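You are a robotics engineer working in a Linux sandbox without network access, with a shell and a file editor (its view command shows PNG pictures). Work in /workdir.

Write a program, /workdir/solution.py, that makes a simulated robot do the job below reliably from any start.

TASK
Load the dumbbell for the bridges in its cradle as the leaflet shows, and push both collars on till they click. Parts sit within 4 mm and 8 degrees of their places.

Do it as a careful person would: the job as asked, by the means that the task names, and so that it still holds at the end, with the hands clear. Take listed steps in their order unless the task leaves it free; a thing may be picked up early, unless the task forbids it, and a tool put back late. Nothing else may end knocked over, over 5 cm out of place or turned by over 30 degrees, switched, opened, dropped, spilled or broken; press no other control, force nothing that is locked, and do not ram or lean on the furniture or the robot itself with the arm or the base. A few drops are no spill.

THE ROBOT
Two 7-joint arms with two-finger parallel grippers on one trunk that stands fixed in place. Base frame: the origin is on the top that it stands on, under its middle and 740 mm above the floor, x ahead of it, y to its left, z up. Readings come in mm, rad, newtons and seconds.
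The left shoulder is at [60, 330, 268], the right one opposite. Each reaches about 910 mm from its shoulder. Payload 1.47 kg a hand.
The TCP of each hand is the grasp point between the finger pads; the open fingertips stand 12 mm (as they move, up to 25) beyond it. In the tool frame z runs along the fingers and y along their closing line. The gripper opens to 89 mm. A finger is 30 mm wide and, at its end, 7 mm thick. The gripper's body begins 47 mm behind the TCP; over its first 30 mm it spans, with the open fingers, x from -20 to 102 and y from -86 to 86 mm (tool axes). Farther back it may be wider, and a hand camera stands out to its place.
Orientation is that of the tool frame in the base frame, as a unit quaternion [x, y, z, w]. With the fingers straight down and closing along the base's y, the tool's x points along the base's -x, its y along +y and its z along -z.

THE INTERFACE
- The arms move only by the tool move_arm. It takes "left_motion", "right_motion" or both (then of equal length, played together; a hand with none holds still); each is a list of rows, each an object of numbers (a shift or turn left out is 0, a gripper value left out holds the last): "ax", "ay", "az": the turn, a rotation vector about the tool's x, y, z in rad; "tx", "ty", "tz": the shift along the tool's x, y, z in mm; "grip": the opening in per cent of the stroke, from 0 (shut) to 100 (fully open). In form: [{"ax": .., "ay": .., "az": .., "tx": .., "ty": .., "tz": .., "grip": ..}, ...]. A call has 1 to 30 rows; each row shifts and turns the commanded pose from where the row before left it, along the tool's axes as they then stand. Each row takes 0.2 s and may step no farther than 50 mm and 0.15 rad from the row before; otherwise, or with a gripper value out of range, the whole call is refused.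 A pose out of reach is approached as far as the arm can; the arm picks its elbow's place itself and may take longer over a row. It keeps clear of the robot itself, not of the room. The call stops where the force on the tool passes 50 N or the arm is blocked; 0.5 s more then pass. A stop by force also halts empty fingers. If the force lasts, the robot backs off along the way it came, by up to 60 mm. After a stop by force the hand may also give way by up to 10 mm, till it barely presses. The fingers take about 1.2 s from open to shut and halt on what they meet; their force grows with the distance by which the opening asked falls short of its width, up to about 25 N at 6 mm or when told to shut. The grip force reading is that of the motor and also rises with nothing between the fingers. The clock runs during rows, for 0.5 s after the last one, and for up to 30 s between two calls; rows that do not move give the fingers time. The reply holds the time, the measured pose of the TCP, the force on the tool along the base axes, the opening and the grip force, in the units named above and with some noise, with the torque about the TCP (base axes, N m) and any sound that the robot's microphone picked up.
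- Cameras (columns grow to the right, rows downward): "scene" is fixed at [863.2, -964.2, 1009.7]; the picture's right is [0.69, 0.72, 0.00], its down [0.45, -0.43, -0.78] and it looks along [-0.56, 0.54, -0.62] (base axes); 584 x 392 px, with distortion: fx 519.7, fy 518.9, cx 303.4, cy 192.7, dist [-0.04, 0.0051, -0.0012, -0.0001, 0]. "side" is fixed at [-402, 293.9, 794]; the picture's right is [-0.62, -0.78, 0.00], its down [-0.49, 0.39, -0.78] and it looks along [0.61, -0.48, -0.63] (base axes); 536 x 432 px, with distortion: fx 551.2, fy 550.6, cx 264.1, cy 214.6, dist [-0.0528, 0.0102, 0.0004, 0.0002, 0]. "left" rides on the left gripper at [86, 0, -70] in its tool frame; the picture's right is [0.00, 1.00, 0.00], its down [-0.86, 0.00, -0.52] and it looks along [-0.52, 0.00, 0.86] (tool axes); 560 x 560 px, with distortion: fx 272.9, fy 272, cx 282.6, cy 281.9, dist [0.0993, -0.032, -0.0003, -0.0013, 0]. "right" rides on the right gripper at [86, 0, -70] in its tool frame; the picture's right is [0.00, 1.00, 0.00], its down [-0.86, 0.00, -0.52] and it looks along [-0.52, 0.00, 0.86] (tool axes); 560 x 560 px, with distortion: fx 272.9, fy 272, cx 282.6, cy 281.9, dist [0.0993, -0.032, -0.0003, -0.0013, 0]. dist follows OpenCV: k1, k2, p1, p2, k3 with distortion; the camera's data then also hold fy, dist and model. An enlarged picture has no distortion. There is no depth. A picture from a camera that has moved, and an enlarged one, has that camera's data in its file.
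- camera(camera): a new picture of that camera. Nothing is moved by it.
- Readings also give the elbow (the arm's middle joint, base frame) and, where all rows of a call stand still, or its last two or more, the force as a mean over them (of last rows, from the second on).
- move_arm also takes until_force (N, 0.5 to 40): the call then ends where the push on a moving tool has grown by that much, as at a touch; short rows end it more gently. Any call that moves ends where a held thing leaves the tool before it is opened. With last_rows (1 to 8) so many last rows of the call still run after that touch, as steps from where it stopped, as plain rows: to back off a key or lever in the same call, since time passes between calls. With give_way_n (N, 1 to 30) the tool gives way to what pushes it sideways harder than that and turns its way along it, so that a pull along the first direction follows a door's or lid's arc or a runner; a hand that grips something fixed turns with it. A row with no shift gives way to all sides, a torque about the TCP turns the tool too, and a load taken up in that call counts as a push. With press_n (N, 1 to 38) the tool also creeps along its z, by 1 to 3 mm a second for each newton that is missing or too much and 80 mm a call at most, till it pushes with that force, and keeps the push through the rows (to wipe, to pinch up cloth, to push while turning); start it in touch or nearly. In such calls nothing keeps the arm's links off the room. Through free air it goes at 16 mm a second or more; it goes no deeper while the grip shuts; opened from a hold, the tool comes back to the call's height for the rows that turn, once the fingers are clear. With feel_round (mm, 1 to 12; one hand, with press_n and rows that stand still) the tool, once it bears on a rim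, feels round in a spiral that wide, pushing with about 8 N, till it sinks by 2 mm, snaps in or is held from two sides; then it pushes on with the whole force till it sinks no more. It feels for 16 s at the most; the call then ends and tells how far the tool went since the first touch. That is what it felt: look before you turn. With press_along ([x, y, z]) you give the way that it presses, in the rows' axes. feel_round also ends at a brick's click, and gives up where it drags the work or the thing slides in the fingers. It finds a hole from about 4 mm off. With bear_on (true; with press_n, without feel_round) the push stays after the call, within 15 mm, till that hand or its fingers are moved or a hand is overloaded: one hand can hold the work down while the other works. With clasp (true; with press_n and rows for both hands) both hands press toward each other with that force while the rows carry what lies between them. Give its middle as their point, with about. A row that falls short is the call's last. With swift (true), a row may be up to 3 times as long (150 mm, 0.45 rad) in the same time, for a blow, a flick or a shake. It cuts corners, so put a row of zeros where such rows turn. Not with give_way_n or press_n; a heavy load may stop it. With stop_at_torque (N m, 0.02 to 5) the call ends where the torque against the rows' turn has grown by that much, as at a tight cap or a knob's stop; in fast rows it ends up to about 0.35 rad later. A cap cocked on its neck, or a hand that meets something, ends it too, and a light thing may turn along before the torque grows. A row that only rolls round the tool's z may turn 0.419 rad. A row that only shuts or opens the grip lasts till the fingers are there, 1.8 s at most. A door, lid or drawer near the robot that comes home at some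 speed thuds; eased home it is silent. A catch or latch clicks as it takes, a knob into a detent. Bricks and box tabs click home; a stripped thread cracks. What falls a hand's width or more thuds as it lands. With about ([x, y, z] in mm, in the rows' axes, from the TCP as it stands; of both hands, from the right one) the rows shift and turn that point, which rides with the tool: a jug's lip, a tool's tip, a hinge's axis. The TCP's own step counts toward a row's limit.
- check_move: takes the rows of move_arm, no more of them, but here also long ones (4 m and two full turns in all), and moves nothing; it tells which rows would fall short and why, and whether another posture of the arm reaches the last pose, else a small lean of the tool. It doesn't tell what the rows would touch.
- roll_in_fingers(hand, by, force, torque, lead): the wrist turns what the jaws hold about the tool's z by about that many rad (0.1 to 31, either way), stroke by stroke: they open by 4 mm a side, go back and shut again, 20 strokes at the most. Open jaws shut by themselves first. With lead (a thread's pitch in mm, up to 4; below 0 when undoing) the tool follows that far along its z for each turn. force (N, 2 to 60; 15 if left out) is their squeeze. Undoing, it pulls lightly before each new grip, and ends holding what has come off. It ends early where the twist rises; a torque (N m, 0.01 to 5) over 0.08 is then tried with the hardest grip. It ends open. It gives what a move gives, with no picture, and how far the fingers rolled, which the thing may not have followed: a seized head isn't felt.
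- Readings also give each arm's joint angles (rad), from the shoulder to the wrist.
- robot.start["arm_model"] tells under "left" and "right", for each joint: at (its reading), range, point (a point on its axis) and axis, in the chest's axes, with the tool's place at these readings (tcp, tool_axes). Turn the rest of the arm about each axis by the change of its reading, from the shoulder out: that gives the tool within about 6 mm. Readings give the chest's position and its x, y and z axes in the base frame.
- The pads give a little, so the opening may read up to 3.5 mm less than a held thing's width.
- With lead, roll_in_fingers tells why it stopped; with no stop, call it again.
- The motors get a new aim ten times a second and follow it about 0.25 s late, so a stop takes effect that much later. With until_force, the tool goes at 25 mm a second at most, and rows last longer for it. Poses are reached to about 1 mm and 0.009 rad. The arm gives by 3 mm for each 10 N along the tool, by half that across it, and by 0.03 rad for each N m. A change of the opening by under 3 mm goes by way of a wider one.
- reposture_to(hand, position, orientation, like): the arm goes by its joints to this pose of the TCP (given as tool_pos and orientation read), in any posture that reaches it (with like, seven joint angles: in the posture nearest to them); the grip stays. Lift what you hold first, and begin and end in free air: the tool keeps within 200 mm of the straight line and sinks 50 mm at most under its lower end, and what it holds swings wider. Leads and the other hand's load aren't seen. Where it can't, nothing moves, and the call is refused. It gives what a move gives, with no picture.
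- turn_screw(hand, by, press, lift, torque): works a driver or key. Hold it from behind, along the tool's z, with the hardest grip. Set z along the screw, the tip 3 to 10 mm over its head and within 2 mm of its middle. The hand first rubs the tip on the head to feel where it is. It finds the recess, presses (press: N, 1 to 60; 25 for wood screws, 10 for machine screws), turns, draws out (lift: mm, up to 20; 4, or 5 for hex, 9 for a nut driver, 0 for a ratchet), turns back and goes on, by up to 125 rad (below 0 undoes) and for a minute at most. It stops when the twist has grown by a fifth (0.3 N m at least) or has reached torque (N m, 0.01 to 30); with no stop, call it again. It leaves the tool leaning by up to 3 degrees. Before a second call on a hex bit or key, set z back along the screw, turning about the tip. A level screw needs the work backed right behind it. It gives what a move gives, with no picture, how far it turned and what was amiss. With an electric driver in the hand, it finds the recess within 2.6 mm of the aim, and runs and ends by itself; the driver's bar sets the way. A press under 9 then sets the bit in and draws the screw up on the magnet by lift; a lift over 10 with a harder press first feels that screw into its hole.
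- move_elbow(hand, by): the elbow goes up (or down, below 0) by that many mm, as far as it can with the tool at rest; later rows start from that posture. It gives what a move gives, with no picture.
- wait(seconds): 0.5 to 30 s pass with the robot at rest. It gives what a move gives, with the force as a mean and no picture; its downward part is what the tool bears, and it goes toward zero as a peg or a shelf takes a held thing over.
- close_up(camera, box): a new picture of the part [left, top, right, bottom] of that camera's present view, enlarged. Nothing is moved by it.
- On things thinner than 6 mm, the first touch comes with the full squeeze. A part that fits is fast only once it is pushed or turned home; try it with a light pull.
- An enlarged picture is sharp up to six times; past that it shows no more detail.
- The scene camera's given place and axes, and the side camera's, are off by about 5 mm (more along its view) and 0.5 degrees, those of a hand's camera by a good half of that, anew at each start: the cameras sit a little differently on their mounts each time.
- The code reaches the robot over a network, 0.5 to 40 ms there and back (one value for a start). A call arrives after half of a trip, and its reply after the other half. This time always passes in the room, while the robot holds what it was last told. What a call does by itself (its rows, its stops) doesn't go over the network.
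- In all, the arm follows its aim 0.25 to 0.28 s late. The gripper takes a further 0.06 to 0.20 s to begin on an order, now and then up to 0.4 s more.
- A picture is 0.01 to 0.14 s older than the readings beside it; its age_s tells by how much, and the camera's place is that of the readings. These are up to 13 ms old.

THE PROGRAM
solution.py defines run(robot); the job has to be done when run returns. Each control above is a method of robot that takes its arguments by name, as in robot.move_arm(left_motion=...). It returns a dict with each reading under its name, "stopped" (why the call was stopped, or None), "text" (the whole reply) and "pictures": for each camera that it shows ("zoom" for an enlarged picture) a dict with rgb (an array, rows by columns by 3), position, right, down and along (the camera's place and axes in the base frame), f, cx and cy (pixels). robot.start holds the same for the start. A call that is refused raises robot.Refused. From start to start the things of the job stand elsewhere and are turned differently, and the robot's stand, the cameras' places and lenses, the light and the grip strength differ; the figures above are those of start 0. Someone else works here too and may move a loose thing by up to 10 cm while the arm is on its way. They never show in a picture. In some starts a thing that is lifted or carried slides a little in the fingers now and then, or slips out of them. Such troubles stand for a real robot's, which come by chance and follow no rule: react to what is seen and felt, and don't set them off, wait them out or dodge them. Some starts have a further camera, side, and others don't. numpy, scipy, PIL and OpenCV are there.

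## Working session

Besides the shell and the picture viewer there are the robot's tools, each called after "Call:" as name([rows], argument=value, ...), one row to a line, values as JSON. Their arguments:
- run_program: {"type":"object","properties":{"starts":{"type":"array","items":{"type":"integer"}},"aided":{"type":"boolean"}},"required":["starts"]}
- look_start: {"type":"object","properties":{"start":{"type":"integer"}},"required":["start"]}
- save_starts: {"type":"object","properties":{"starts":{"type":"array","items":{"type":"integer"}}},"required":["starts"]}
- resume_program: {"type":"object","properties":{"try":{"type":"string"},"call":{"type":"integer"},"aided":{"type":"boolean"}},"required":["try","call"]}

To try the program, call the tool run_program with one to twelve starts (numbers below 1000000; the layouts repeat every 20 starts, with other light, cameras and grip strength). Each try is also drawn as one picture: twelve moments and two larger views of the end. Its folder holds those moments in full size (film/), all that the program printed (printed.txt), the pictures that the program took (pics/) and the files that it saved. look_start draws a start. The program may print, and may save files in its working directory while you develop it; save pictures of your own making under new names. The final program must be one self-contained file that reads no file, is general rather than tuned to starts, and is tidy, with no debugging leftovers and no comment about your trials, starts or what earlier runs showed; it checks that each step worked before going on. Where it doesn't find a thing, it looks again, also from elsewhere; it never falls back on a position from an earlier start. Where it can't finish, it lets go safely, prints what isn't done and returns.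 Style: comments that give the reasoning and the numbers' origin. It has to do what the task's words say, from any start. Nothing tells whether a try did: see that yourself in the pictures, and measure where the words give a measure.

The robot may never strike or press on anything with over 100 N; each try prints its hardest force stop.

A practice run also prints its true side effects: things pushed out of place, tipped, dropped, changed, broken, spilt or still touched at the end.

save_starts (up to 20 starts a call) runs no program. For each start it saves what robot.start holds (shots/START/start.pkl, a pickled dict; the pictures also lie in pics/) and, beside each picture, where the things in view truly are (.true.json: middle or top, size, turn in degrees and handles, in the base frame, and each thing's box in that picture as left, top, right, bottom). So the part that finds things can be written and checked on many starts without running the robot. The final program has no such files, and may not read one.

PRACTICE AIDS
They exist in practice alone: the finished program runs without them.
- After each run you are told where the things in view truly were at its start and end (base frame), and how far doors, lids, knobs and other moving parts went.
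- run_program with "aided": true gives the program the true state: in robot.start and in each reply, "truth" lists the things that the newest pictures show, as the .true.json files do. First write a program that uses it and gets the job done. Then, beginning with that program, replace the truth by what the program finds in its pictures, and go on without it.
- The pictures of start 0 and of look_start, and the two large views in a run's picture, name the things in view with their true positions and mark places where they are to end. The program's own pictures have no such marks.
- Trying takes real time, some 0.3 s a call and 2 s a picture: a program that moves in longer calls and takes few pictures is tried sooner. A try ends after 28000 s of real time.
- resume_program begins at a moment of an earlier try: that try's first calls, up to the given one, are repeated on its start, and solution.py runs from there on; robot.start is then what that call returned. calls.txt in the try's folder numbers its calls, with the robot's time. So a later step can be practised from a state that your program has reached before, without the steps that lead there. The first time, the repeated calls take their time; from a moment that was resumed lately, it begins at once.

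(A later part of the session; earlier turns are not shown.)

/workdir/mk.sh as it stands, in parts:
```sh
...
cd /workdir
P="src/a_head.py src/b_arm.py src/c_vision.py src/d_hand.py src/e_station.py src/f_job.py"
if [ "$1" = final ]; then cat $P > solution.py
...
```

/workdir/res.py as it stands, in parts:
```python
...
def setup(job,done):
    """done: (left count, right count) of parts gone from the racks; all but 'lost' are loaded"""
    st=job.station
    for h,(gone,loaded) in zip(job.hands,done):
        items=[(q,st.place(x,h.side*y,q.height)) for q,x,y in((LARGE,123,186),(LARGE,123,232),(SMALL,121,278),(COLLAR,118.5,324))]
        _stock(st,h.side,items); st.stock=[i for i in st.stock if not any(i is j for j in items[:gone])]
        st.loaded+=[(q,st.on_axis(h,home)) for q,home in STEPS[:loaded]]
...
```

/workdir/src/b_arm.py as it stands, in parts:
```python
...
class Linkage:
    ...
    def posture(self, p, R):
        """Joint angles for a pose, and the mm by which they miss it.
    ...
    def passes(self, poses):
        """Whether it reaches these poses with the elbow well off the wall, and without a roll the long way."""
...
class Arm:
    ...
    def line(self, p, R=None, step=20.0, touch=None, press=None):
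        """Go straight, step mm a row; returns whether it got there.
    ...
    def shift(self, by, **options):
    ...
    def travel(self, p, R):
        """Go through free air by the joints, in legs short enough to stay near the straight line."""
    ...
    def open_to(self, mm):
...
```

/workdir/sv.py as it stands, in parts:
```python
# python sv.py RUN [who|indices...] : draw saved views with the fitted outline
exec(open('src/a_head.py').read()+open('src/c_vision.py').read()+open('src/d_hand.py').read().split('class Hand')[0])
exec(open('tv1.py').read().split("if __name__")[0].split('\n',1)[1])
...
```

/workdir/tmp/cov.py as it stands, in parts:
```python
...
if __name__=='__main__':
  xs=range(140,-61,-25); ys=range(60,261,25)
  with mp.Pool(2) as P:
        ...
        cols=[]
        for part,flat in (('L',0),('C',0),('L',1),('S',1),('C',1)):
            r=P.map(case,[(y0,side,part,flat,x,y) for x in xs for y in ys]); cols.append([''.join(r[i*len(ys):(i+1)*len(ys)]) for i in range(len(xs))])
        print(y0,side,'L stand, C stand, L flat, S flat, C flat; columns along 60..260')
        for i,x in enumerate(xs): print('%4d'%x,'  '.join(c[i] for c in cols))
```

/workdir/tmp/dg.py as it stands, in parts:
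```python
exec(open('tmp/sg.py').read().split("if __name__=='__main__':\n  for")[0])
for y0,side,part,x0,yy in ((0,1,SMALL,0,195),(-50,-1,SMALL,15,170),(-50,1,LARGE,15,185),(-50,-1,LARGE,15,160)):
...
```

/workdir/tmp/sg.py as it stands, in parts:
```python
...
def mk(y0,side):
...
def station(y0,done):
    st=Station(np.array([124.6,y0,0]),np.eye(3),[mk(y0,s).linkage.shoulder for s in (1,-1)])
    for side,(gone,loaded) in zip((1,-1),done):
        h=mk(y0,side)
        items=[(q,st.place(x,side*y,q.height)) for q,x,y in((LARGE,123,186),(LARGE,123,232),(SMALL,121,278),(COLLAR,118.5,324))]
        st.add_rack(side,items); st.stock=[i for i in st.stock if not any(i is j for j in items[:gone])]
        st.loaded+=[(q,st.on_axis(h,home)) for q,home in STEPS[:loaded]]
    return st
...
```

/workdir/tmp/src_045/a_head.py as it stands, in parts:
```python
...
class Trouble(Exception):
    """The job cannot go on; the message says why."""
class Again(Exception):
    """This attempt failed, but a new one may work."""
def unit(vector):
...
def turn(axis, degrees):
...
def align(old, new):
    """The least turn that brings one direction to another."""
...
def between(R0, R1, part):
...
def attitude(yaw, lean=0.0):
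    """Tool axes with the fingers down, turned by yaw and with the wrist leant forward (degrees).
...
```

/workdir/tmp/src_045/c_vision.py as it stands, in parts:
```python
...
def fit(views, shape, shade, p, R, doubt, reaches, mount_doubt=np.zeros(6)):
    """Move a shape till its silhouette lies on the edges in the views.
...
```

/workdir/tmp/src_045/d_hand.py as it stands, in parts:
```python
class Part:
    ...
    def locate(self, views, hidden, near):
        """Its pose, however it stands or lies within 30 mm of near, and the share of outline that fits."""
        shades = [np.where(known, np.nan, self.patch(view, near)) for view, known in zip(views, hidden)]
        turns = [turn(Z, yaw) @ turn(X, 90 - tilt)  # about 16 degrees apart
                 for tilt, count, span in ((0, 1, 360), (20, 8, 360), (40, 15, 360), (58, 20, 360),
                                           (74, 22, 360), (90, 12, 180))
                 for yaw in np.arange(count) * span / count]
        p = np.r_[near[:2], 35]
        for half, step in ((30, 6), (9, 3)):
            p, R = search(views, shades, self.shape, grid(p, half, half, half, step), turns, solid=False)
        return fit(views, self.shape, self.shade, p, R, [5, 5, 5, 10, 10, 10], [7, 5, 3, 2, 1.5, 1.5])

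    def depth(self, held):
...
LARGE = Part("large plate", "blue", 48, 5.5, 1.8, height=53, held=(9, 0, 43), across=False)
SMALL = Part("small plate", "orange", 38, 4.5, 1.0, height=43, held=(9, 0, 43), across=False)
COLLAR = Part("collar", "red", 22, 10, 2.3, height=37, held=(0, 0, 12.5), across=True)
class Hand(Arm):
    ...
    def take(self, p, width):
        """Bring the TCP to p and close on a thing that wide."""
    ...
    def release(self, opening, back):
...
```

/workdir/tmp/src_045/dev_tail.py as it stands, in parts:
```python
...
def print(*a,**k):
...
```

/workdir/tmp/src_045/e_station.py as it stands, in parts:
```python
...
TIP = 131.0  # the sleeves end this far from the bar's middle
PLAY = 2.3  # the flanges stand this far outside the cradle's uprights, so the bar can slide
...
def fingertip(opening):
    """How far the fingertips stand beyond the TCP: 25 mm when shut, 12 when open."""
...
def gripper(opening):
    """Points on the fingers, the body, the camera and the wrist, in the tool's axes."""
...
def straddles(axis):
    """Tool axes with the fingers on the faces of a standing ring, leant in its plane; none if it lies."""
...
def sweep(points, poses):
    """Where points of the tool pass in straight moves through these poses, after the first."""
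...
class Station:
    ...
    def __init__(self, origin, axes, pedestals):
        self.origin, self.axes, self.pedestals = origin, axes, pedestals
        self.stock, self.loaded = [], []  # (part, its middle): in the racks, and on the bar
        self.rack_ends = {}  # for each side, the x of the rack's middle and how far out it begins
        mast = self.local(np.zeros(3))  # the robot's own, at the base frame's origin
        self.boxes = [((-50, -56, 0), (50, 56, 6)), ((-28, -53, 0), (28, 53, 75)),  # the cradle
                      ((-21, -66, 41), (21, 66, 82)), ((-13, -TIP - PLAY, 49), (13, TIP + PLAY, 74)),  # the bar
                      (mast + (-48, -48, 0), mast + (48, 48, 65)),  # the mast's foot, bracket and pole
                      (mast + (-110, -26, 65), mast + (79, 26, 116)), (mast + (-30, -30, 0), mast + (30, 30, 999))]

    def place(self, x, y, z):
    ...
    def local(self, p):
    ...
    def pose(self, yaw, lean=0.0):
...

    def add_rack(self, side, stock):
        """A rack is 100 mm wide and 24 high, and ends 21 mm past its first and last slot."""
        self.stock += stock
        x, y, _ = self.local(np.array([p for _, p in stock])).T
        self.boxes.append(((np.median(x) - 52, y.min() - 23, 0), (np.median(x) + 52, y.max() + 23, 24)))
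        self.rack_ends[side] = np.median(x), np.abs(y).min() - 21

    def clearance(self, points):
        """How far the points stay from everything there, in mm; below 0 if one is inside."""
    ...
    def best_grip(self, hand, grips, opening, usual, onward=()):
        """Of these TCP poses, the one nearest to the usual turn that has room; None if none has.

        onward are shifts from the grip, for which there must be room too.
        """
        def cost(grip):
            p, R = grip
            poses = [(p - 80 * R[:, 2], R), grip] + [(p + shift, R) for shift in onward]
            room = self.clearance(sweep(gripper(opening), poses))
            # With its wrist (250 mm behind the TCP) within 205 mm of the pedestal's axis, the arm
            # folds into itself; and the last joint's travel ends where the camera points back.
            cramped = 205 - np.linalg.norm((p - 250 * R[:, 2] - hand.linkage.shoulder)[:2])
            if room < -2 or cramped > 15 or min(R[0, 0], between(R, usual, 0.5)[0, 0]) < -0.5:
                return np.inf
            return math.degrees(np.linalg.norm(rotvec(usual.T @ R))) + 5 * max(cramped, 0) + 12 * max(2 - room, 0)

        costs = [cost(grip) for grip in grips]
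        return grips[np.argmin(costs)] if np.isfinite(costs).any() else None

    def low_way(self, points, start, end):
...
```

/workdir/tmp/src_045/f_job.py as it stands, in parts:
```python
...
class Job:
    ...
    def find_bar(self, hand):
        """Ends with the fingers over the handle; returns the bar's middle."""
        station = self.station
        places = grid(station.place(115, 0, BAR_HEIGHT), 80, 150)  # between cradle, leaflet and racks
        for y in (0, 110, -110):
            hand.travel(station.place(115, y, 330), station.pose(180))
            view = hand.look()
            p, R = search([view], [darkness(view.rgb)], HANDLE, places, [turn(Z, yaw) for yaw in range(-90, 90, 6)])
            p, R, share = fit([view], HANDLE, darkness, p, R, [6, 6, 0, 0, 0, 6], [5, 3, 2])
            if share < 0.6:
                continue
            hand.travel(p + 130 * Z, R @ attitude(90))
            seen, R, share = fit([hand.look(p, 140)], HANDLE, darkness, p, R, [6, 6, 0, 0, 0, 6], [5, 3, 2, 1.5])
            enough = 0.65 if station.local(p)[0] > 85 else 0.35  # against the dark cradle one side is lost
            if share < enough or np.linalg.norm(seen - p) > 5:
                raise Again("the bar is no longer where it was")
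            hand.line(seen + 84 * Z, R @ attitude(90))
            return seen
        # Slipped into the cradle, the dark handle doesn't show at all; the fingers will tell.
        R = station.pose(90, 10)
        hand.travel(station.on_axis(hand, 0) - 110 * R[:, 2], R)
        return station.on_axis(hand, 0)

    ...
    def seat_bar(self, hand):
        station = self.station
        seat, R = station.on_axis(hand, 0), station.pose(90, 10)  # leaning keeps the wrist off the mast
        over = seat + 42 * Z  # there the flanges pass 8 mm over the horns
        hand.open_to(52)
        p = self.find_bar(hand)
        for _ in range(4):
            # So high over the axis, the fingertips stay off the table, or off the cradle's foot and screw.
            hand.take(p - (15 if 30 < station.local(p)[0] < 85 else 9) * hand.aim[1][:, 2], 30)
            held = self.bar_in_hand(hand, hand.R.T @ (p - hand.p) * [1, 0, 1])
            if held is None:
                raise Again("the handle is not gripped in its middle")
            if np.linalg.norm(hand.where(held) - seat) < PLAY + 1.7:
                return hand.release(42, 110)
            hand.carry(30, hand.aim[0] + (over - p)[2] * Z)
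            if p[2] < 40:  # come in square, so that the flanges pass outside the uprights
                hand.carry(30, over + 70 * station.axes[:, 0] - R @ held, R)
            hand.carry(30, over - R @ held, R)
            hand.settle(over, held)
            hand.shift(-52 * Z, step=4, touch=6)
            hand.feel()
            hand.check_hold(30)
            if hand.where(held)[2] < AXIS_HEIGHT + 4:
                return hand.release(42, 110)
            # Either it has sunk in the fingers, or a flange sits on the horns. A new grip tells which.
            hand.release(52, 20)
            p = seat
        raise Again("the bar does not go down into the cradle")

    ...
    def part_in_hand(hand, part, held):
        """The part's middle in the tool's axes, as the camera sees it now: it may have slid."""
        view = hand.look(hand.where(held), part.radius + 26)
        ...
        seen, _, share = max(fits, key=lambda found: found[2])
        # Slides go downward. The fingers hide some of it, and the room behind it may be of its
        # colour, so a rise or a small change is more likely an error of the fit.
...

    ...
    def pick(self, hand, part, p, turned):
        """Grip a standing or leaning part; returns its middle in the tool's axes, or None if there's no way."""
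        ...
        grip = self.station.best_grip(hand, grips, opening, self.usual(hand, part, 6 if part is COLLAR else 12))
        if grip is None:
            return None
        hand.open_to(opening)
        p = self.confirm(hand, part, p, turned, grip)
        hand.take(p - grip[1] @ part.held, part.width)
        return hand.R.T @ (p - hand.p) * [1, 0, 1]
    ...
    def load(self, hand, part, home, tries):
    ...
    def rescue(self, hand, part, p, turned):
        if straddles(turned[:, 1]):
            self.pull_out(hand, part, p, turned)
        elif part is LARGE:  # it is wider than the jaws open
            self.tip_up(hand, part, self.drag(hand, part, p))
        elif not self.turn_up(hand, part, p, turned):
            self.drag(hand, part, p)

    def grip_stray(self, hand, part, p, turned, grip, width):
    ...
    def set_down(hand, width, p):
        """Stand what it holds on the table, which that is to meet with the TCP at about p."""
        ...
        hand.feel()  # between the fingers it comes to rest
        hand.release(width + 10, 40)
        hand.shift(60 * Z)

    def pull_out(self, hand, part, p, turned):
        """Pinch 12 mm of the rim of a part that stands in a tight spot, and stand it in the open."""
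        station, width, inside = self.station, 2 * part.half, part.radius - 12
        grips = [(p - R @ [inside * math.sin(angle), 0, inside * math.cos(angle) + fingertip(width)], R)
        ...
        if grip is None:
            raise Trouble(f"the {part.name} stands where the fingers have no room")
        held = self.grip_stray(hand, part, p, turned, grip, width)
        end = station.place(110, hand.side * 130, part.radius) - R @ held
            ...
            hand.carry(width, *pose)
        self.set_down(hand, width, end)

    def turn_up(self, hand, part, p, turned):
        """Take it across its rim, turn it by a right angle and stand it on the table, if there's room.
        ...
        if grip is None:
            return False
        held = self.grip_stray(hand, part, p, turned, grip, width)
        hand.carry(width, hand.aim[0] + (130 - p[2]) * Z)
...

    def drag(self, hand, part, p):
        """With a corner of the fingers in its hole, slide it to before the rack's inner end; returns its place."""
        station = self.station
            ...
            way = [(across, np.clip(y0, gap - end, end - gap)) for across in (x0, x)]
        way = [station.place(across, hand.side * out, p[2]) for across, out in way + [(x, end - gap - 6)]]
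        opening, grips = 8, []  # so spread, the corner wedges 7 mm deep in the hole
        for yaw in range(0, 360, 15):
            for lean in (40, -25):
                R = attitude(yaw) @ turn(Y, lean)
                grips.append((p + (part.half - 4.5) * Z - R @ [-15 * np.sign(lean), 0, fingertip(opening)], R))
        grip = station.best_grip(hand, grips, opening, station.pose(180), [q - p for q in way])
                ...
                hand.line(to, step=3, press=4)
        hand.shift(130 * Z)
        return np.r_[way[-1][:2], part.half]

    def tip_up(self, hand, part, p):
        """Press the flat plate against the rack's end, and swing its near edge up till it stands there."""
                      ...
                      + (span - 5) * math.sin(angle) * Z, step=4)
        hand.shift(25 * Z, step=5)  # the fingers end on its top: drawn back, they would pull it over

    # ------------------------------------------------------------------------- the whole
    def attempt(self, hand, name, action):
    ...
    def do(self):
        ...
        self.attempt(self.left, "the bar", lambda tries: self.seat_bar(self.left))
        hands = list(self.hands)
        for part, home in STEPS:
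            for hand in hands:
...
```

```bash
cd /workdir && python - <<'E'
def sub(f,old,new):
    s=open(f).read(); assert s.count(old)==1,(f,old,s.count(old)); open(f,'w').write(s.replace(old,new))
e='src/e_station.py'; f='src/f_job.py'; d='src/d_hand.py'
sub(e,'''        self.boxes = [((-50, -56, 0), (50, 56, 6)), ((-28, -53, 0), (28, 53, 75)),  # the cradle
                      ((-21, -66, 41), (21, 66, 82)), ((-13, -TIP - PLAY, 49), (13, TIP + PLAY, 74)),  # the bar
''','''        self.boxes = [((-50, -56, 0), (50, 56, 6)), ((-28, -53, 0), (28, 53, 75)),  # the cradle
''')
sub(e,'''    def add_rack(self, side, stock):
''','''    def add_bar(self):
        self.boxes += [((-21, -66, 41), (21, 66, 82)), ((-13, -TIP - PLAY, 49), (13, TIP + PLAY, 74))]

    def add_rack(self, side, stock):
''')
sub(e,'''        def cost(grip):
            p, R = grip
            poses = [(p - 80 * R[:, 2], R), grip] + [(p + shift, R) for shift in onward]
            room = self.clearance(sweep(gripper(opening), poses))
''','''        def poses(p, R):
            return [(p + shift, R) for shift in (-80 * R[:, 2], 0, *onward)]

        def cost(p, R):
            room = self.clearance(sweep(gripper(opening), poses(p, R)))
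''')
sub(e,'''        costs = [cost(grip) for grip in grips]
        return grips[np.argmin(costs)] if np.isfinite(costs).any() else None
''','''        costs = np.array([cost(*grip) for grip in grips])
        ranked = [grips[i] for i in np.argsort(costs)[:12] if np.isfinite(costs[i])]
        return next((grip for grip in ranked if hand.linkage.passes(poses(*grip))), None)
''')
sub(d,'''        return fit(views, self.shape, self.shade, p, R, [5, 5, 5, 10, 10, 10], [7, 5, 3, 2, 1.5, 1.5])
''','''        p, R, share = fit(views, self.shape, self.shade, p, R, [5, 5, 5, 10, 10, 10], [7, 5, 3, 2, 1.5, 1.5])
        sunk = min((p + self.shape[0] @ R.T)[:, 2].min(), 0)  # nothing lies lower than the table
        return p - sunk * Z, R, share
''')
# rescue falls through its ways
sub(f,'''        if straddles(turned[:, 1]):
            self.pull_out(hand, part, p, turned)
        elif part is LARGE:  # it is wider than the jaws open
            self.tip_up(hand, part, self.drag(hand, part, p))
        elif not self.turn_up(hand, part, p, turned):
            self.drag(hand, part, p)
''','''        """Bring it to stand in the open, or at least nearer to that, by the first way that there is room for."""
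        if self.pull_out(hand, part, p, turned):
            return
        if part is LARGE:  # it is wider than the jaws open
            self.tip_up(hand, part, self.drag(hand, part, p, turned))
        elif not self.turn_up(hand, part, p, turned):
            self.drag(hand, part, p, turned)
''')
sub(f,'''        """Pinch 12 mm of the rim of a part that stands in a tight spot, and stand it in the open."""
''','''        """Pinch 12 mm of the rim of a part that stands in a tight spot, and stand it in the open, if there's room."""
''')
sub(f,'''            raise Trouble(f"the {part.name} stands where the fingers have no room")
''','''            return False
''')
sub(f,'''        self.set_down(hand, width, end)
''','''        self.set_down(hand, width, end)
        return True
''')
sub(f,'''    def drag(self, hand, part, p):
''','''    def drag(self, hand, part, p, turned):
''')
sub(f,'''        opening, grips = 8, []  # so spread, the corner wedges 7 mm deep in the hole
''','''        # So spread, the corner wedges in the hole 4 mm over the table: it goes 7 or 5 mm deep.
        opening, grips = 11 if part is SMALL else 8, []
        hole = p + (part.half - 4.5) * turned[:, 1] * np.sign(turned[2, 1])
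''')
sub(f,'''grips.append((p + (part.half - 4.5) * Z - R @ [-15 * np.sign(lean), 0, fingertip(opening)], R))''','''grips.append((hole - R @ [-15 * np.sign(lean), 0, fingertip(opening)], R))''')
sub(f,'''        if grip is None:
            raise Trouble(f"the {part.name} lies where the fingers have no room")
''','''        if grip is None or abs(turned[2, 1]) < 0.75:  # or its hole is tilted by more than 41 degrees
            raise Trouble(f"the {part.name} is where the fingers have no room")
''')
sub(f,'''        hand.shift(130 * Z)
''','''        hand.shift(25 * Z)
''')
sub(f,'''        hand.open_to(opening)
        hand.travel(start + 110 * Z, R)
''','''        hand.travel(hand.aim[0] + 105 * Z, hand.aim[1])
        hand.open_to(opening)
        hand.travel(start + 110 * Z, R)
''')
open(f,'a').write('')
E
grep -n "def let_go" -A8 src/d_hand.py; grep -n "def release" -A5 src/d_hand.py
```

```text
138:    def let_go(self):
139-        """Put back what it holds by the way that it came, and get clear."""
140-        for p, R in reversed(self.trail):
141-            if self.line(self.aim[0] + p - self.p, R, step=5, touch=8):
142-                self.settle(p)
143-        self.release(self.width + 10, 90 if self.p[2] < 180 else 0)
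133:    def release(self, opening, back):
134-        self.trail = []
135-        self.open_to(opening)
136-        self.shift(-back * self.R[:, 2], step=15)
137-
138-    def let_go(self):
```

```bash
cd /workdir && python - <<'E'
def sub(f,old,new):
    s=open(f).read(); assert s.count(old)==1,(f,old,s.count(old)); open(f,'w').write(s.replace(old,new))
e='src/e_station.py'; f='src/f_job.py'; d='src/d_hand.py'
sub(f,'''        hand.travel(hand.aim[0] + 105 * Z, hand.aim[1])
''','')
sub(f,'''        hand.shift(25 * Z)
''','''        hand.rise()
''')
sub(f,'''        hand.shift(25 * Z, step=5)  # the fingers end on its top: drawn back, they would pull it over
''','''        hand.rise()  # the fingers end on its top: drawn back, they would pull it over
''')
sub(f,'''        hand.release(width + 10, 40)
        hand.shift(60 * Z)
''','''        hand.release(width + 10, 40)
        hand.rise()
''')
sub(d,'''    def let_go(self):
''','''    def rise(self):
        """Up from the table, the longer part by the joints: in rows the elbow would swing out."""
        self.shift(30 * Z, step=6)
        self.travel([*self.aim[0][:2], 190], self.aim[1])

    def let_go(self):
''')
sub(e,'''[((-50, -56, 0), (50, 56, 6)), ((-28, -53, 0), (28, 53, 75)),  # the cradle''','''[((-50, -56, 0), (50, 56, 10)), ((-28, -53, 0), (28, 53, 75)),  # the cradle, screws and all''')
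sub(f,'''        """Ends with the fingers over the handle; returns the bar's middle."""
''','''        """Ends over the bar; returns its middle."""
''')
sub(f,'''            hand.line(seen + 84 * Z, R @ attitude(90))
''','''            hand.line(seen + 110 * Z, R @ attitude(90))
''')
sub(f,'''        hand.open_to(52)
        p = self.find_bar(hand)
        for _ in range(4):
            # So high over the axis, the fingertips stay off the table, or off the cradle's foot and screw.
            hand.take(p - (15 if 30 < station.local(p)[0] < 85 else 9) * hand.aim[1][:, 2], 30)
''','''        hand.open_to(46)
        p, square = self.find_bar(hand), hand.aim[1]
        # With the TCP 9 mm over the axis, the fingertips stay off the table. Close beside the
        # cradle, the hand has to lean away from the horns, and to grip higher.
        grips = [(p - height * leant[:, 2], leant) for lean in range(-30, 31, 5)
                 for leant in [square @ turn(X, lean)] for height in (9, 15)]
        at, leant = station.best_grip(hand, grips, 46, square) or (p - 9 * square[:, 2], square)
        hand.line(at - 75 * leant[:, 2], leant)
        for _ in range(4):
            hand.take(at, 30)
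''')
sub(f,'''            hand.release(52, 20)
            p = seat
''','''            hand.release(46, 20)
            p, at = seat, seat - 9 * R[:, 2]
''')
sub(f,'''        hands = list(self.hands)
''','''        self.station.add_bar()
        hands = list(self.hands)
''')
sub(f,'''        # Slides go downward.''','''        if share < 0.45 and not part.across:  # a plate that is square in the fingers fits by 0.7 or more
            raise Again("it is askew in the fingers")
        # Slides go downward.''')
sub('res.py','''    st=job.station
''','''    st=job.station
    if any(g for g,_ in done): st.add_bar()
''')
sub('tmp/sg.py','''    for side,(gone,loaded) in zip((1,-1),done):''','''    st.add_bar()
    for side,(gone,loaded) in zip((1,-1),done):''')
E
cat > tmp/t1.py <<'E'
exec(open('tmp/sg.py').read().split("if __name__=='__main__':\n  for")[0])
import traceback,time
class Done(Exception): pass
def stop(*a,**k): raise Done()
def go(y0,side,part,p,axis,done):
    st=station(y0,done); h=mk(y0,side); job=Job.__new__(Job); job.station=st; h.open_to=stop
    R=align(Y,unit(np.array(axis,float))); p=np.array(p,float); t=time.time()
    bg=st.best_grip
    def spy(*a,**k):
        g=bg(*a,**k)
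        if g is not None: print('   grip',g[0].round(),'z',g[1][:,2].round(2),'x',g[1][:,0].round(2),h.linkage.posture(*g)[0].round(2))
        return g
    st.best_grip=spy
    try:
        job.pick(h,part,p,R); job.rescue(h,part,p,R)
    except Done as e: print(part.name,p,[f.name for f in traceback.extract_tb(e.__traceback__)][1:-1],round(time.time()-t,1))
    except Trouble as e: print(part.name,p,e)
go(-100,1,SMALL,(119,63.5,4.5),(0,0,1),[(3,2),(2,2)])
go(-100,1,SMALL,(235,21,4.5),(0,0,1),[(3,2),(2,2)])
go(0,1,SMALL,(296,166.3,22.3),(.43,-.36,.83),[(3,2),(2,2)])
go(0,-1,COLLAR,(234.2,-362.5,20.8),(0,-.73,.68),[(3,3),(4,3)])
pk=pickle.load(open('tmp/ih3.pkl','rb'))
import collections
sh=collections.defaultdict(list)
for r in pk: sh[r[2]].append(max(f[1] for f in r[6]))
for k,v in sh.items(): print(k,np.sort(v)[:6].round(2))
# the bar beside the cradle
st=station(-50,[(0,0),(0,0)]); st.boxes=st.boxes[:5]+st.boxes[7:]; h=mk(-50,1)
for x in (115,95,85,80,72,60,45):
  for y in (0,-28,47):
    p=st.place(x,y,20.5); sq=turn(Z,7)@attitude(90)
    grips=[(p-hh*l[:,2],l) for lean in range(-30,31,5) for l in [sq@turn(X,lean)] for hh in (9,15)]
    g=st.best_grip(h,grips,46,sq); print(x,y,None if g is None else (round(np.linalg.norm(g[0]-p)),round(math.degrees(math.acos(-g[1][2,2])))),end=' | ')
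  print()
E
python tmp/t1.py
```

```text
   grip [117.  60.  21.] z [-0.21 -0.37 -0.91] x [ 0.45  0.78 -0.42] [ 1.4  -0.14 -0.02  2.96  1.61  0.28  0.86]
small plate [119.   63.5   4.5] ['rescue', 'turn_up', 'grip_stray'] 0.7
   grip [231.  23.  33.] z [ 0.56 -0.32 -0.77] x [ 0.66 -0.38  0.64] [ 1.16  0.    0.    2.79 -2.1   0.46  2.66]
small plate [235.   21.    4.5] ['rescue', 'drag'] 2.3
   grip [293. 163.  51.] z [ 0.45  0.45 -0.77] x [0.54 0.54 0.64] [ 1.01 -0.04  0.02  2.76 -0.94  0.88  2.6 ]
small plate [296.  166.3  22.3] ['rescue', 'drag'] 3.9
   grip [ 234. -376.   31.] z [-0.11  0.38 -0.92] x [0.23 0.91 0.35] [-0.57 -0.3   0.05  3.01  0.43  0.79 -2.23]
collar [ 234.2 -362.5   20.8] ['rescue', 'turn_up', 'grip_stray'] 2.7
large [0.76 0.78 0.79 0.79 0.79 0.79]
small [0.67 0.68 0.68 0.68 0.69 0.69]
lock [0.48 0.49 0.51 0.51 0.52 0.52]
115 0 (9, 0) | 115 -28 (9, 0) | 115 47 (9, 0) | 
95 0 (15, 0) | 95 -28 (15, 0) | 95 47 (9, 0) | 
85 0 (15, 5) | 85 -28 (15, 5) | 85 47 (9, 5) | 
80 0 (15, 5) | 80 -28 (15, 5) | 80 47 (15, 5) | 
72 0 (15, 15) | 72 -28 (15, 15) | 72 47 (15, 15) | 
60 0 (15, 25) | 60 -28 (15, 25) | 60 47 (15, 25) | 
45 0 None | 45 -28 None | 45 47 None | 
```

```bash
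cd /workdir && cat > tmp/t2.py <<'E'
exec(open('tmp/sg.py').read().split("if __name__=='__main__':\n  for")[0])
st=station(-100,[(3,2),(2,2)]); h=mk(-100,1); part=SMALL; p=np.array([235,21,4.5]); width=76
corner=np.array([15,0,fingertip(width)]); usual=st.pose(270)@turn(Y,-25)
for yaw in range(0,360,15):
    flat=attitude(yaw); R=flat@turn(Y,-25); g=p+flat@[3,0,part.half-1.5]-R@corner
    pts=sweep(gripper(86),[(g-80*R[:,2],R),(g,R)])
    room=st.clearance(pts); worst=min(pts[-len(gripper(86)):],key=lambda q:st.clearance(q[None]))
    q,miss=h.linkage.posture(g,R)
    print(yaw,round(room,1),st.local(worst).round(),round(205-np.linalg.norm((g-250*R[:,2]-h.linkage.shoulder)[:2])),R[0,0].round(2),between(R,usual,.5)[0,0].round(2),q.round(1),round(miss,1))
E
python tmp/t2.py
```

```text
0 -10.1 [103. 173.  10.] -113 -0.91 -0.64 [ 1.2  0.1 -0.   2.7 -1.2  0.4 -0.9] 0.0
15 -8.8 [107. 172.  10.] -139 -0.88 -0.72 [ 1.2  0.1 -0.1  2.6 -0.9  0.5 -0.8] 0.0
30 -22.2 [ 9. 34. 35.] -165 -0.78 -0.78 [ 1.3  0.2 -0.1  2.6 -0.7  0.6 -0.7] 0.0
45 -21.4 [-5. 41. 66.] -189 -0.64 -0.84 [ 1.3  0.2 -0.1  2.5 -0.6  0.7 -0.6] 0.0
60 -10.6 [20. 14. 66.] -211 -0.45 -0.88 [ 1.3  0.2 -0.1  2.4 -0.4  0.8 -0.5] 0.0
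75 -1.6 [49. 89. 83.] -228 -0.23 -0.9 [ 1.2  0.3 -0.   2.4 -0.3  0.9 -0.4] 0.0
90 -7.3 [25. 75. 83.] -241 -0.0 -0.91 [ 1.2  0.3 -0.   2.3 -0.2  0.9 -0.3] 0.0
105 -7.2 [42. 72. 58.] -249 0.23 0.9 [ 1.1  0.3 -0.   2.3 -0.1  1.  -0.1] 0.0
120 -7.2 [36. 81. 73.] -252 0.45 0.88 [1.1 0.3 0.  2.3 0.  1.  0. ] 0.0
135 -7.7 [129. 173.  16.] -249 0.64 0.84 [1.  0.3 0.  2.3 0.1 1.  0.1] 0.0
150 -15.4 [237.  77.  35.] -241 0.78 0.78 [0.9 0.3 0.  2.3 0.2 0.9 0.3] 0.0
165 -21.1 [244. 111.  35.] -227 0.88 0.72 [0.9 0.3 0.  2.4 0.3 0.9 0.4] 0.0
180 -19.5 [242. 146.  35.] -210 0.91 0.64 [0.8 0.2 0.1 2.4 0.5 0.8 0.5] 0.0
195 -21.1 [244. 131.  35.] -188 0.88 0.55 [0.8 0.2 0.1 2.5 0.6 0.7 0.6] 0.0
210 -15.4 [237. 165.  35.] -164 0.78 0.45 [0.8 0.2 0.1 2.6 0.8 0.6 0.7] 0.0
225 -3.6 [ 79. 167.  17.] -137 0.64 0.35 [0.9 0.1 0.1 2.6 1.  0.5 0.8] 0.0
240 -3.0 [143. 227.  21.] -111 0.45 0.23 [0.9 0.1 0.  2.7 1.2 0.4 0.9] 0.0
255 -3.0 [114. 232.  21.] -87 0.23 0.12 [1.  0.1 0.  2.7 1.4 0.3 1. ] 0.0
270 -3.0 [ 85. 229.  21.] -67 0.0 0.0 [ 1.3  0.1 -0.2  2.7  1.8  0.2  1. ] 0.0
285 -3.0 [ 75. 223.  21.] -53 -0.23 -0.12 [ 2.   0.2 -0.8  2.7  2.1  0.2  1. ] 0.0
300 -7.3 [41. 83. 70.] -49 -0.45 -0.23 [ 2.5  0.4 -1.2  2.7  2.1  0.2  1.5] 0.0
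315 -7.0 [26. 85. 56.] -54 -0.64 -0.35 [ 0.2  0.1  0.7  2.7 -2.1  0.1 -1. ] 0.0
330 -7.6 [28. 71. 83.] -68 -0.78 -0.45 [ 0.8  0.1  0.2  2.7 -1.8  0.2 -1. ] 0.0
345 -10.2 [117. 173.  10.] -88 -0.88 -0.55 [ 1.1  0.1 -0.   2.7 -1.4  0.3 -1. ] 0.0
```

```bash
cd /workdir && sed -e 's/xs=range(140,-61,-25); ys=range(60,261,25)/xs=range(165,-61,-25); ys=range(10,286,25)/' -e "s/(('L',0),('C',0),('L',1),('S',1),('C',1))/(('L',1),('S',1),('C',1))/" -e "s/L stand, C stand, L flat, S flat, C flat; columns along 60..260/L, S, C flat; columns 10..285/" tmp/cov.py > tmp/cov2.py && time python tmp/cov2.py
```

```text
-50 1 L, S, C flat; columns 10..285
 165 ############  ############  dddddd######
 140 ddddd#######  ttttt#######  tttttt######
 115 ddddd#######  ttttd#######  tttttt######
  90 ###dd#######  ttttt#######  tttttt######
  65 ####d#######  ####t#######  ###ttt######
  40 ####d#######  ####dd######  ###XXttttttt
  15 ####XdXXXXXX  ####tdXXtttt  ###XXttttttt
 -10 ####XXXXXXX#  ####XXXttttt  ###XXXdttttt
 -35 #####XXXXXX#  ####XXXXttt#  ###XXXXttttt
 -60 ######XXXXX#  #####XXtttt#  ####XXXttttX
-50 -1 L, S, C flat; columns 10..285
 165 ############  ############  dddddd######
 140 ddddd#######  ttttt#######  tttttt######
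 115 ddddd#######  ttttd#######  tttttt######
  90 ###dd#######  ttttt#######  tttttt######
  65 ####X#######  ####t#######  ###ttt######
  40 ####X#######  ####XX######  ###XXttttttt
  15 ####XXXX####  ####XXXXt###  ###XXXXttt##
 -10 ####XXX#####  ####XXXt####  ###XXXXtt###
 -35 ####XXX#####  ####XXX#####  ###XXXXX####
 -60 ####XXX#####  ####XXX#####  ###XXXXX####
real	2m24.290s
user	4m7.641s
sys	0m0.222s
```

```bash
cd /workdir && python - <<'E'
def sub(f,old,new):
    s=open(f).read(); assert s.count(old)==1,(f,old,s.count(old)); open(f,'w').write(s.replace(old,new))
f='src/f_job.py'
sub(f,'''        way = [station.place(across, hand.side * out, p[2]) for across, out in way + [(x, end - gap - 6)]]
''','''        way.append((x, end - (gap + 6 if part is LARGE else 90)))  # to turn one up takes room for the camera
        way = [station.place(across, hand.side * out, p[2]) for across, out in way]
''')
sub(f,'fits by 0.7 or more','fits by 0.65 or more')
E
cat > tmp/b1.py <<'E'
def body(job,spy):
    setup(job,[(3,2),(2,2)]); h=job.left
    job.missing.append('x'); job.attempt(h,'x',lambda t: job.load(h,SMALL,91.0,1))
E
python res.py 045_start440 tmp/b1.py; grep -E '^(30[0-3]) ' runs/045_start440/log.txt | cut -c1-100;  grep -E '^(30[0-3])\b' runs/045_start440/calls.txt | cut -c1-100
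```

```text
1315 solution.py
[124.71798979754773, -100.10841832950761, 0.0]
300 429s move l [129.5, 26.5, 109.4] F [-0.2, -0.2, -0.8] M [0.03, 0.0, 0.01] w 10.1 q [ 0.12 -0.46 
301 432s move l [157.8, 26.0, 194.8] F [0.2, 0.1, -0.3] M [-0.03, -0.01, 0.0] w 10.1 q [ 0.12 -0.56 
302 433s repo l [228.3, 88.5, 227.6] F [-0.2, 0.5, 0.4] M [0.0, -0.03, 0.01] w 10.1 q [-0.09 -0.67  
303 434s repo l [299.7, 150.3, 260.4] F [-0.2, 0.1, 0.7] M [-0.02, 0.01, 0.02] w 10.1 q [-0.22 -0.62
300 429.1 s move_arm
301 431.6 s move_arm
302 432.9 s reposture_to
303 433.8 s reposture_to
```

Call:
resume_program(try="045_start440", call=302, aided=true)

```text
start 440: the program ran to its end; ended at 666 s after 156 calls; force stops 0; side effects: pressed on wall rear with the arm or base; picture: runs/046_start440/film.png
truly, at the start (base frame, mm): dumbbell bar middle [228.0, -86.0, 20.0], turned 168.0 degrees; large weight plate middle [248.0, 86.0, 53.0], turned 180.0 degrees; large weight plate middle [248.0, 132.0, 53.0], turned -180.0 degrees; small weight plate middle [247.0, 178.0, 43.0], turned 180.0 degrees; large weight plate middle [248.0, -286.0, 53.0], turned 180.0 degrees; large weight plate middle [248.0, -332.0, 53.0], turned 180.0 degrees; small weight plate middle [243.0, -378.0, 43.0], turned 0.0 degrees; lock collar middle [243.0, 224.0, 37.0], turned 180.0 degrees; lock collar middle [243.0, -424.0, 37.0], turned 0.0 degrees; leaflet middle [419.0, -132.0, 133.0], turned -89.0 degrees
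truly, at the end (base frame, mm): dumbbell bar middle [125.0, -102.0, 62.0], turned -180.0 degrees; large weight plate middle [125.0, -31.0, 60.0], turned 180.0 degrees; large weight plate middle [125.0, -20.0, 60.0], turned 180.0 degrees; small weight plate middle [120.0, 63.0, 5.0], turned 133.0 degrees; large weight plate middle [125.0, -173.0, 61.0], turned -180.0 degrees; large weight plate middle [125.0, -184.0, 61.0], turned -180.0 degrees; small weight plate middle [243.0, -378.0, 43.0], turned 0.0 degrees; lock collar middle [243.0, 224.0, 37.0], turned -180.0 degrees; lock collar middle [243.0, -424.0, 37.0], turned 0.0 degrees; leaflet middle [419.0, -132.0, 133.0], turned -89.0 degrees
x: the arm cannot get there
x: the arm cannot get there
x: the arm cannot get there
x: the arm cannot get there
x: the arm cannot get there
x: the arm cannot get there
x: the arm cannot get there
x: the arm cannot get there
Not done: Trouble('8 attempts at x failed')
calls 153 maxW 502
```

```bash
cd /workdir; ls; ls src tmp | head -100; cat mk.sh; wc -l src/*.py
```

```text
ck.py
devlib.py
fitdev.py
head.py
kin.py
mk.sh
pics
res.py
runs
sh.py
shots
solution.py
sq.py
src
src_v1
start0
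sv.py
t1.py
t2.py
t3.py
t4.py
t5.py
t6.py
t7.py
tmp
tv1.py
tv2.py
tv3.py
tv4.py
tv5.py
tv6.py
tv7.py
v1.py
v2.py
vis.py
src:
a_head.py
b_arm.py
c_vision.py
d_hand.py
dev_drop.py
dev_log.py
dev_model.py
dev_tail.py
e_station.py
f_job.py
t_look.py
t_mech.py
t_reach.py

tmp:
a.png
b.png
b1.py
baseline_029.py
cf.py
cf2.py
cov.py
cov2.py
dg.py
ih.py
ih2.py
ih3.pkl
ih3.py
ih4.py
ih5.pkl
ih5.py
ih6.py
m_left_0.png
m_left_1.png
m_right_0.png
m_right_1.png
m_scene_0.png
m_scene_1.png
m_side_0.png
m_side_1.png
mast.py
mm.pkl
mounts.pkl
plan.py
pq.py
q.py
q7.py
res_tail.py
sg.py
sl.py
src_035
src_043
src_045
t1.py
t2.py
tri.py
truth.txt
x4.npy
#!/bin/bash
cd /workdir
P="src/a_head.py src/b_arm.py src/c_vision.py src/d_hand.py src/e_station.py src/f_job.py"
if [ "$1" = final ]; then cat $P > solution.py
else cat $P src/dev_model.py src/dev_log.py src/dev_tail.py $1 > solution.py; fi
python -c "import ast;ast.parse(open('solution.py').read())" && python -c "import solution" && wc -l solution.py
   51 src/a_head.py
  154 src/b_arm.py
  190 src/c_vision.py
  148 src/d_hand.py
   21 src/dev_drop.py
   36 src/dev_log.py
    1 src/dev_model.py
   33 src/dev_tail.py
  145 src/e_station.py
  534 src/f_job.py
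   32 src/t_look.py
   62 src/t_mech.py
   22 src/t_reach.py
 1429 total
```

```bash
cd /workdir; cat src/a_head.py src/b_arm.py
```

```text
"""Load the dumbbell in its cradle as the leaflet shows."""
import math
import re

import cv2
import numpy as np
from scipy import ndimage
from scipy.optimize import least_squares
from scipy.spatial.transform import Rotation

X, Y, Z = np.eye(3)


class Trouble(Exception):
    """The job cannot go on; the message says why."""


    """This attempt failed, but a new one may work."""


def unit(vector):
    return vector / np.linalg.norm(vector)


def turn(axis, degrees):
    return Rotation.from_rotvec(np.asarray(axis) * math.radians(degrees)).as_matrix()


def rotvec(matrix):
    return Rotation.from_matrix(matrix).as_rotvec()


def align(old, new):
    """The least turn that brings one direction to another."""
    return Rotation.from_rotvec(unit(np.cross(old, new) + 1e-12)
                                * math.atan2(np.linalg.norm(np.cross(old, new)), old @ new)).as_matrix()


def between(R0, R1, part):
    return R0 @ Rotation.from_rotvec(part * rotvec(R0.T @ R1)).as_matrix()


def attitude(yaw, lean=0.0):
    """Tool axes with the fingers down, turned by yaw and with the wrist leant forward (degrees).

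    At yaw 0 and 180 the fingers close along y, at 90 and 270 along x. The camera stands out to
    -x, -y, +x and +y at yaw 0, 90, 180 and 270.
    """
    return turn(Y, lean) @ turn(Z, yaw) @ np.diag([-1.0, 1.0, -1.0])


# ---------------------------------------------------------------------------------- the arms

class Linkage:
    """An arm's joints, after robot.start["arm_model"]."""

    def __init__(self, model, chest):
        self.at = np.array(model["at"])
        self.low, self.high = np.array(model["range"]).T
        self.low[5] = 0  # the wrist stays bent one way: through straight, it would turn over
        self.points = np.array(model["point"]) + chest
        self.axes = np.array(model["axis"]) / np.linalg.norm(model["axis"], axis=1)[:, None]
        self.tcp = np.array(model["tcp"]) + chest
        self.tool = np.array(model["tool_axes"]).T
        self.shoulder = self.points[0]

    def forward(self, q):
        """The TCP, the tool's axes, and how far to the left the elbow's housing stands."""
        turns = Rotation.from_rotvec(self.axes * (q - self.at)[:, None]).as_matrix()
        R, t = np.eye(3), np.zeros(3)
        for i, (point, step) in enumerate(zip(self.points, turns)):
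            if i == 3:  # the housing's middle lies 85 mm out along the elbow's axis
                elbow = (R @ point + t)[1] + 85 * max((R @ self.axes[i])[1], 0.0)
            t = t + R @ (point - step @ point)
            R = R @ step
        return R @ self.tcp + t, R @ self.tool, elbow

    def posture(self, p, R):
        """Joint angles for a pose, and the mm by which they miss it.

        Left to itself, the folded left arm swings its elbow out to the wall beside the table. So
        the spare joint is spent on keeping the elbow inside the shoulder's line (y = 330), as
        far as that leaves each joint 0.25 rad of travel and the arm roughly upright.
        """
        def misfit(q):
            at, axes, elbow = self.forward(q)
            cramped = np.maximum(0.25 - np.minimum(q - self.low, self.high - q), 0)
            return np.r_[at - p, 200 * rotvec(axes.T @ R), 0.012 * max(elbow - 330, 0),
                         5 * cramped, 0.8 * q[2], 0.5 * q[4]]

        # From the arm folded with the hand down. The last joint spans almost a full turn: try its thirds.
        fits = [least_squares(misfit, [0, 0, 0, 2.3, 0, 1.2, roll], bounds=(self.low, self.high), max_nfev=60)
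                for roll in (-2.0, 0.0, 2.0)]
        best = min(fits, key=lambda found: found.cost)
        return best.x, np.linalg.norm(best.fun[:6])

    def passes(self, poses):
        """Whether it reaches these poses with the elbow well off the wall, and without a roll the long way."""
        angles, misses = zip(*[self.posture(*pose) for pose in poses])
        return max(misses) < 1 and np.ptp(angles, axis=0)[6] < 2 and all(self.forward(q)[2] < 420 for q in angles)


class Arm:
    """One arm with its gripper. Poses are in the base frame."""

    def __init__(self, robot, name):
        self.robot, self.name = robot, name
        self.side = 1 if name == "left" else -1
        self.linkage = Linkage(robot.start["arm_model"][name], robot.start["chest position"])
        self.clicked = False
        self.note(robot.start)
        self.aim = self.p, self.R  # rows count from the commanded pose, so that is tracked

    def note(self, reply):
        name = self.name
        self.p = np.array(reply[name + "_tool_pos"], float)
        self.R = Rotation.from_quat(reply[name + "_orientation"]).as_matrix()
        self.q = np.array(reply[name + "_joint angles"], float)
        self.force = np.array(reply[name + "_ft_force"], float)
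        self.moment = np.array(reply[name + "_moment"], float)
        self.width = reply[name + "_width"]
        self.stopped, self.text = reply["stopped"], reply["text"]
        for sound in re.findall(r"\b(snap|pop)\b", self.text):  # a catch that takes, or lets go
            self.clicked = sound == "snap"
        return reply

    def play(self, rows, **options):
        return self.note(self.robot.move_arm(**{self.name + "_motion": rows}, **options))

    def line(self, p, R=None, step=20.0, touch=None, press=None):
        """Go straight, step mm a row; returns whether it got there.

        With touch it goes only till the push grows by so many N; with press it bears down so hard.
        """
        p0, R0 = self.aim
        p, R = np.array(p, float), R0 if R is None else R
        way, swing = p - p0, rotvec(R0.T @ R)
        n = max(1, math.ceil(np.linalg.norm(way) / step), math.ceil(np.linalg.norm(swing) / 0.07))
        rows = [dict(zip(("tx", "ty", "tz", "ax", "ay", "az"),
                         (np.r_[between(R0, R, i / n).T @ way, swing] / n).tolist())) for i in range(n)]
        options = {"until_force": touch} if touch else {}
        if press:
            options = {"press_n": press, "press_along": (-R0[2]).tolist()}
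        short = False
        for i in range(0, n, 30):
            self.play(rows[i:i + 30], **options)
            short = short or "short by" in self.text
            if self.stopped and "on the row's line" in self.stopped and not short:
                part = (self.p - p0) @ way / max(way @ way, 1e-9)
                self.aim = p0 + part * way, between(R0, R, np.clip(part, 0, 1))
                return False
            if self.stopped:
                break
        if short or press or self.stopped:  # the robot then counts on from where it is
            self.aim = self.p, self.R
            return not self.stopped and np.linalg.norm(p - self.p) < 3
        self.aim = p, R
        return True

    def shift(self, by, **options):
        return self.line(self.aim[0] + by, **options)

    def settle(self, p, point=np.zeros(3), within=0.8):
        """Bring a point of the tool (tool axes) to p: a move ends a mm or two off, readings don't."""
        for _ in range(3):
            miss = p - (self.p + self.R @ point)
            if np.linalg.norm(miss) < within or np.linalg.norm(miss) > 8:
                break
            self.shift(0.6 * miss)
        return np.linalg.norm(p - (self.p + self.R @ point))

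    def travel(self, p, R):
        """Go through free air by the joints, in legs short enough to stay near the straight line."""
        p0, R0 = self.aim
        p = np.array(p, float)
        q0, q1 = self.q, self.linkage.posture(p, R)[0]
        n = max(1, math.ceil(np.linalg.norm(p - p0) / 150), math.ceil(np.abs(q1 - q0)[:6].max() / 0.6))
        for i in range(1, n + 1):
            # The joints' way round decides how the hand rolls (the short way may be out of range),
            # but the fingers keep pointing between their first and last direction.
            axes = self.linkage.forward(q0 + (q1 - q0) * i / n)[1]
            axes = R if i == n else align(axes[:, 2], (n - i) * R0[:, 2] + i * R[:, 2]) @ axes
            at = p0 + (p - p0) * i / n
            like = q1 if i == n else self.linkage.posture(at, axes)[0]
            quaternion = Rotation.from_matrix(axes).as_quat()
            try:
                self.note(self.robot.reposture_to(hand=self.name, position=at.tolist(),
                                                  orientation=quaternion.tolist(), like=like.tolist()))
                self.aim = at, Rotation.from_quat(quaternion).as_matrix()
            except self.robot.Refused:  # no way by the joints; rows go as far as the arm can
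                if not self.line(at, axes) and i == n:
                    raise Again("the arm cannot get there") from None
            if self.stopped:
                self.aim = self.p, self.R
                raise Again(f"the arm was stopped on its way: {self.stopped}")

    def open_to(self, mm):
        self.play([{"grip": min(100.0, mm / 0.89)}])

    def feel(self):
        """The mean force on the tool at rest; a single reading has 0.5 N of noise."""
        self.note(self.robot.wait(seconds=0.8))
        return self.force
```

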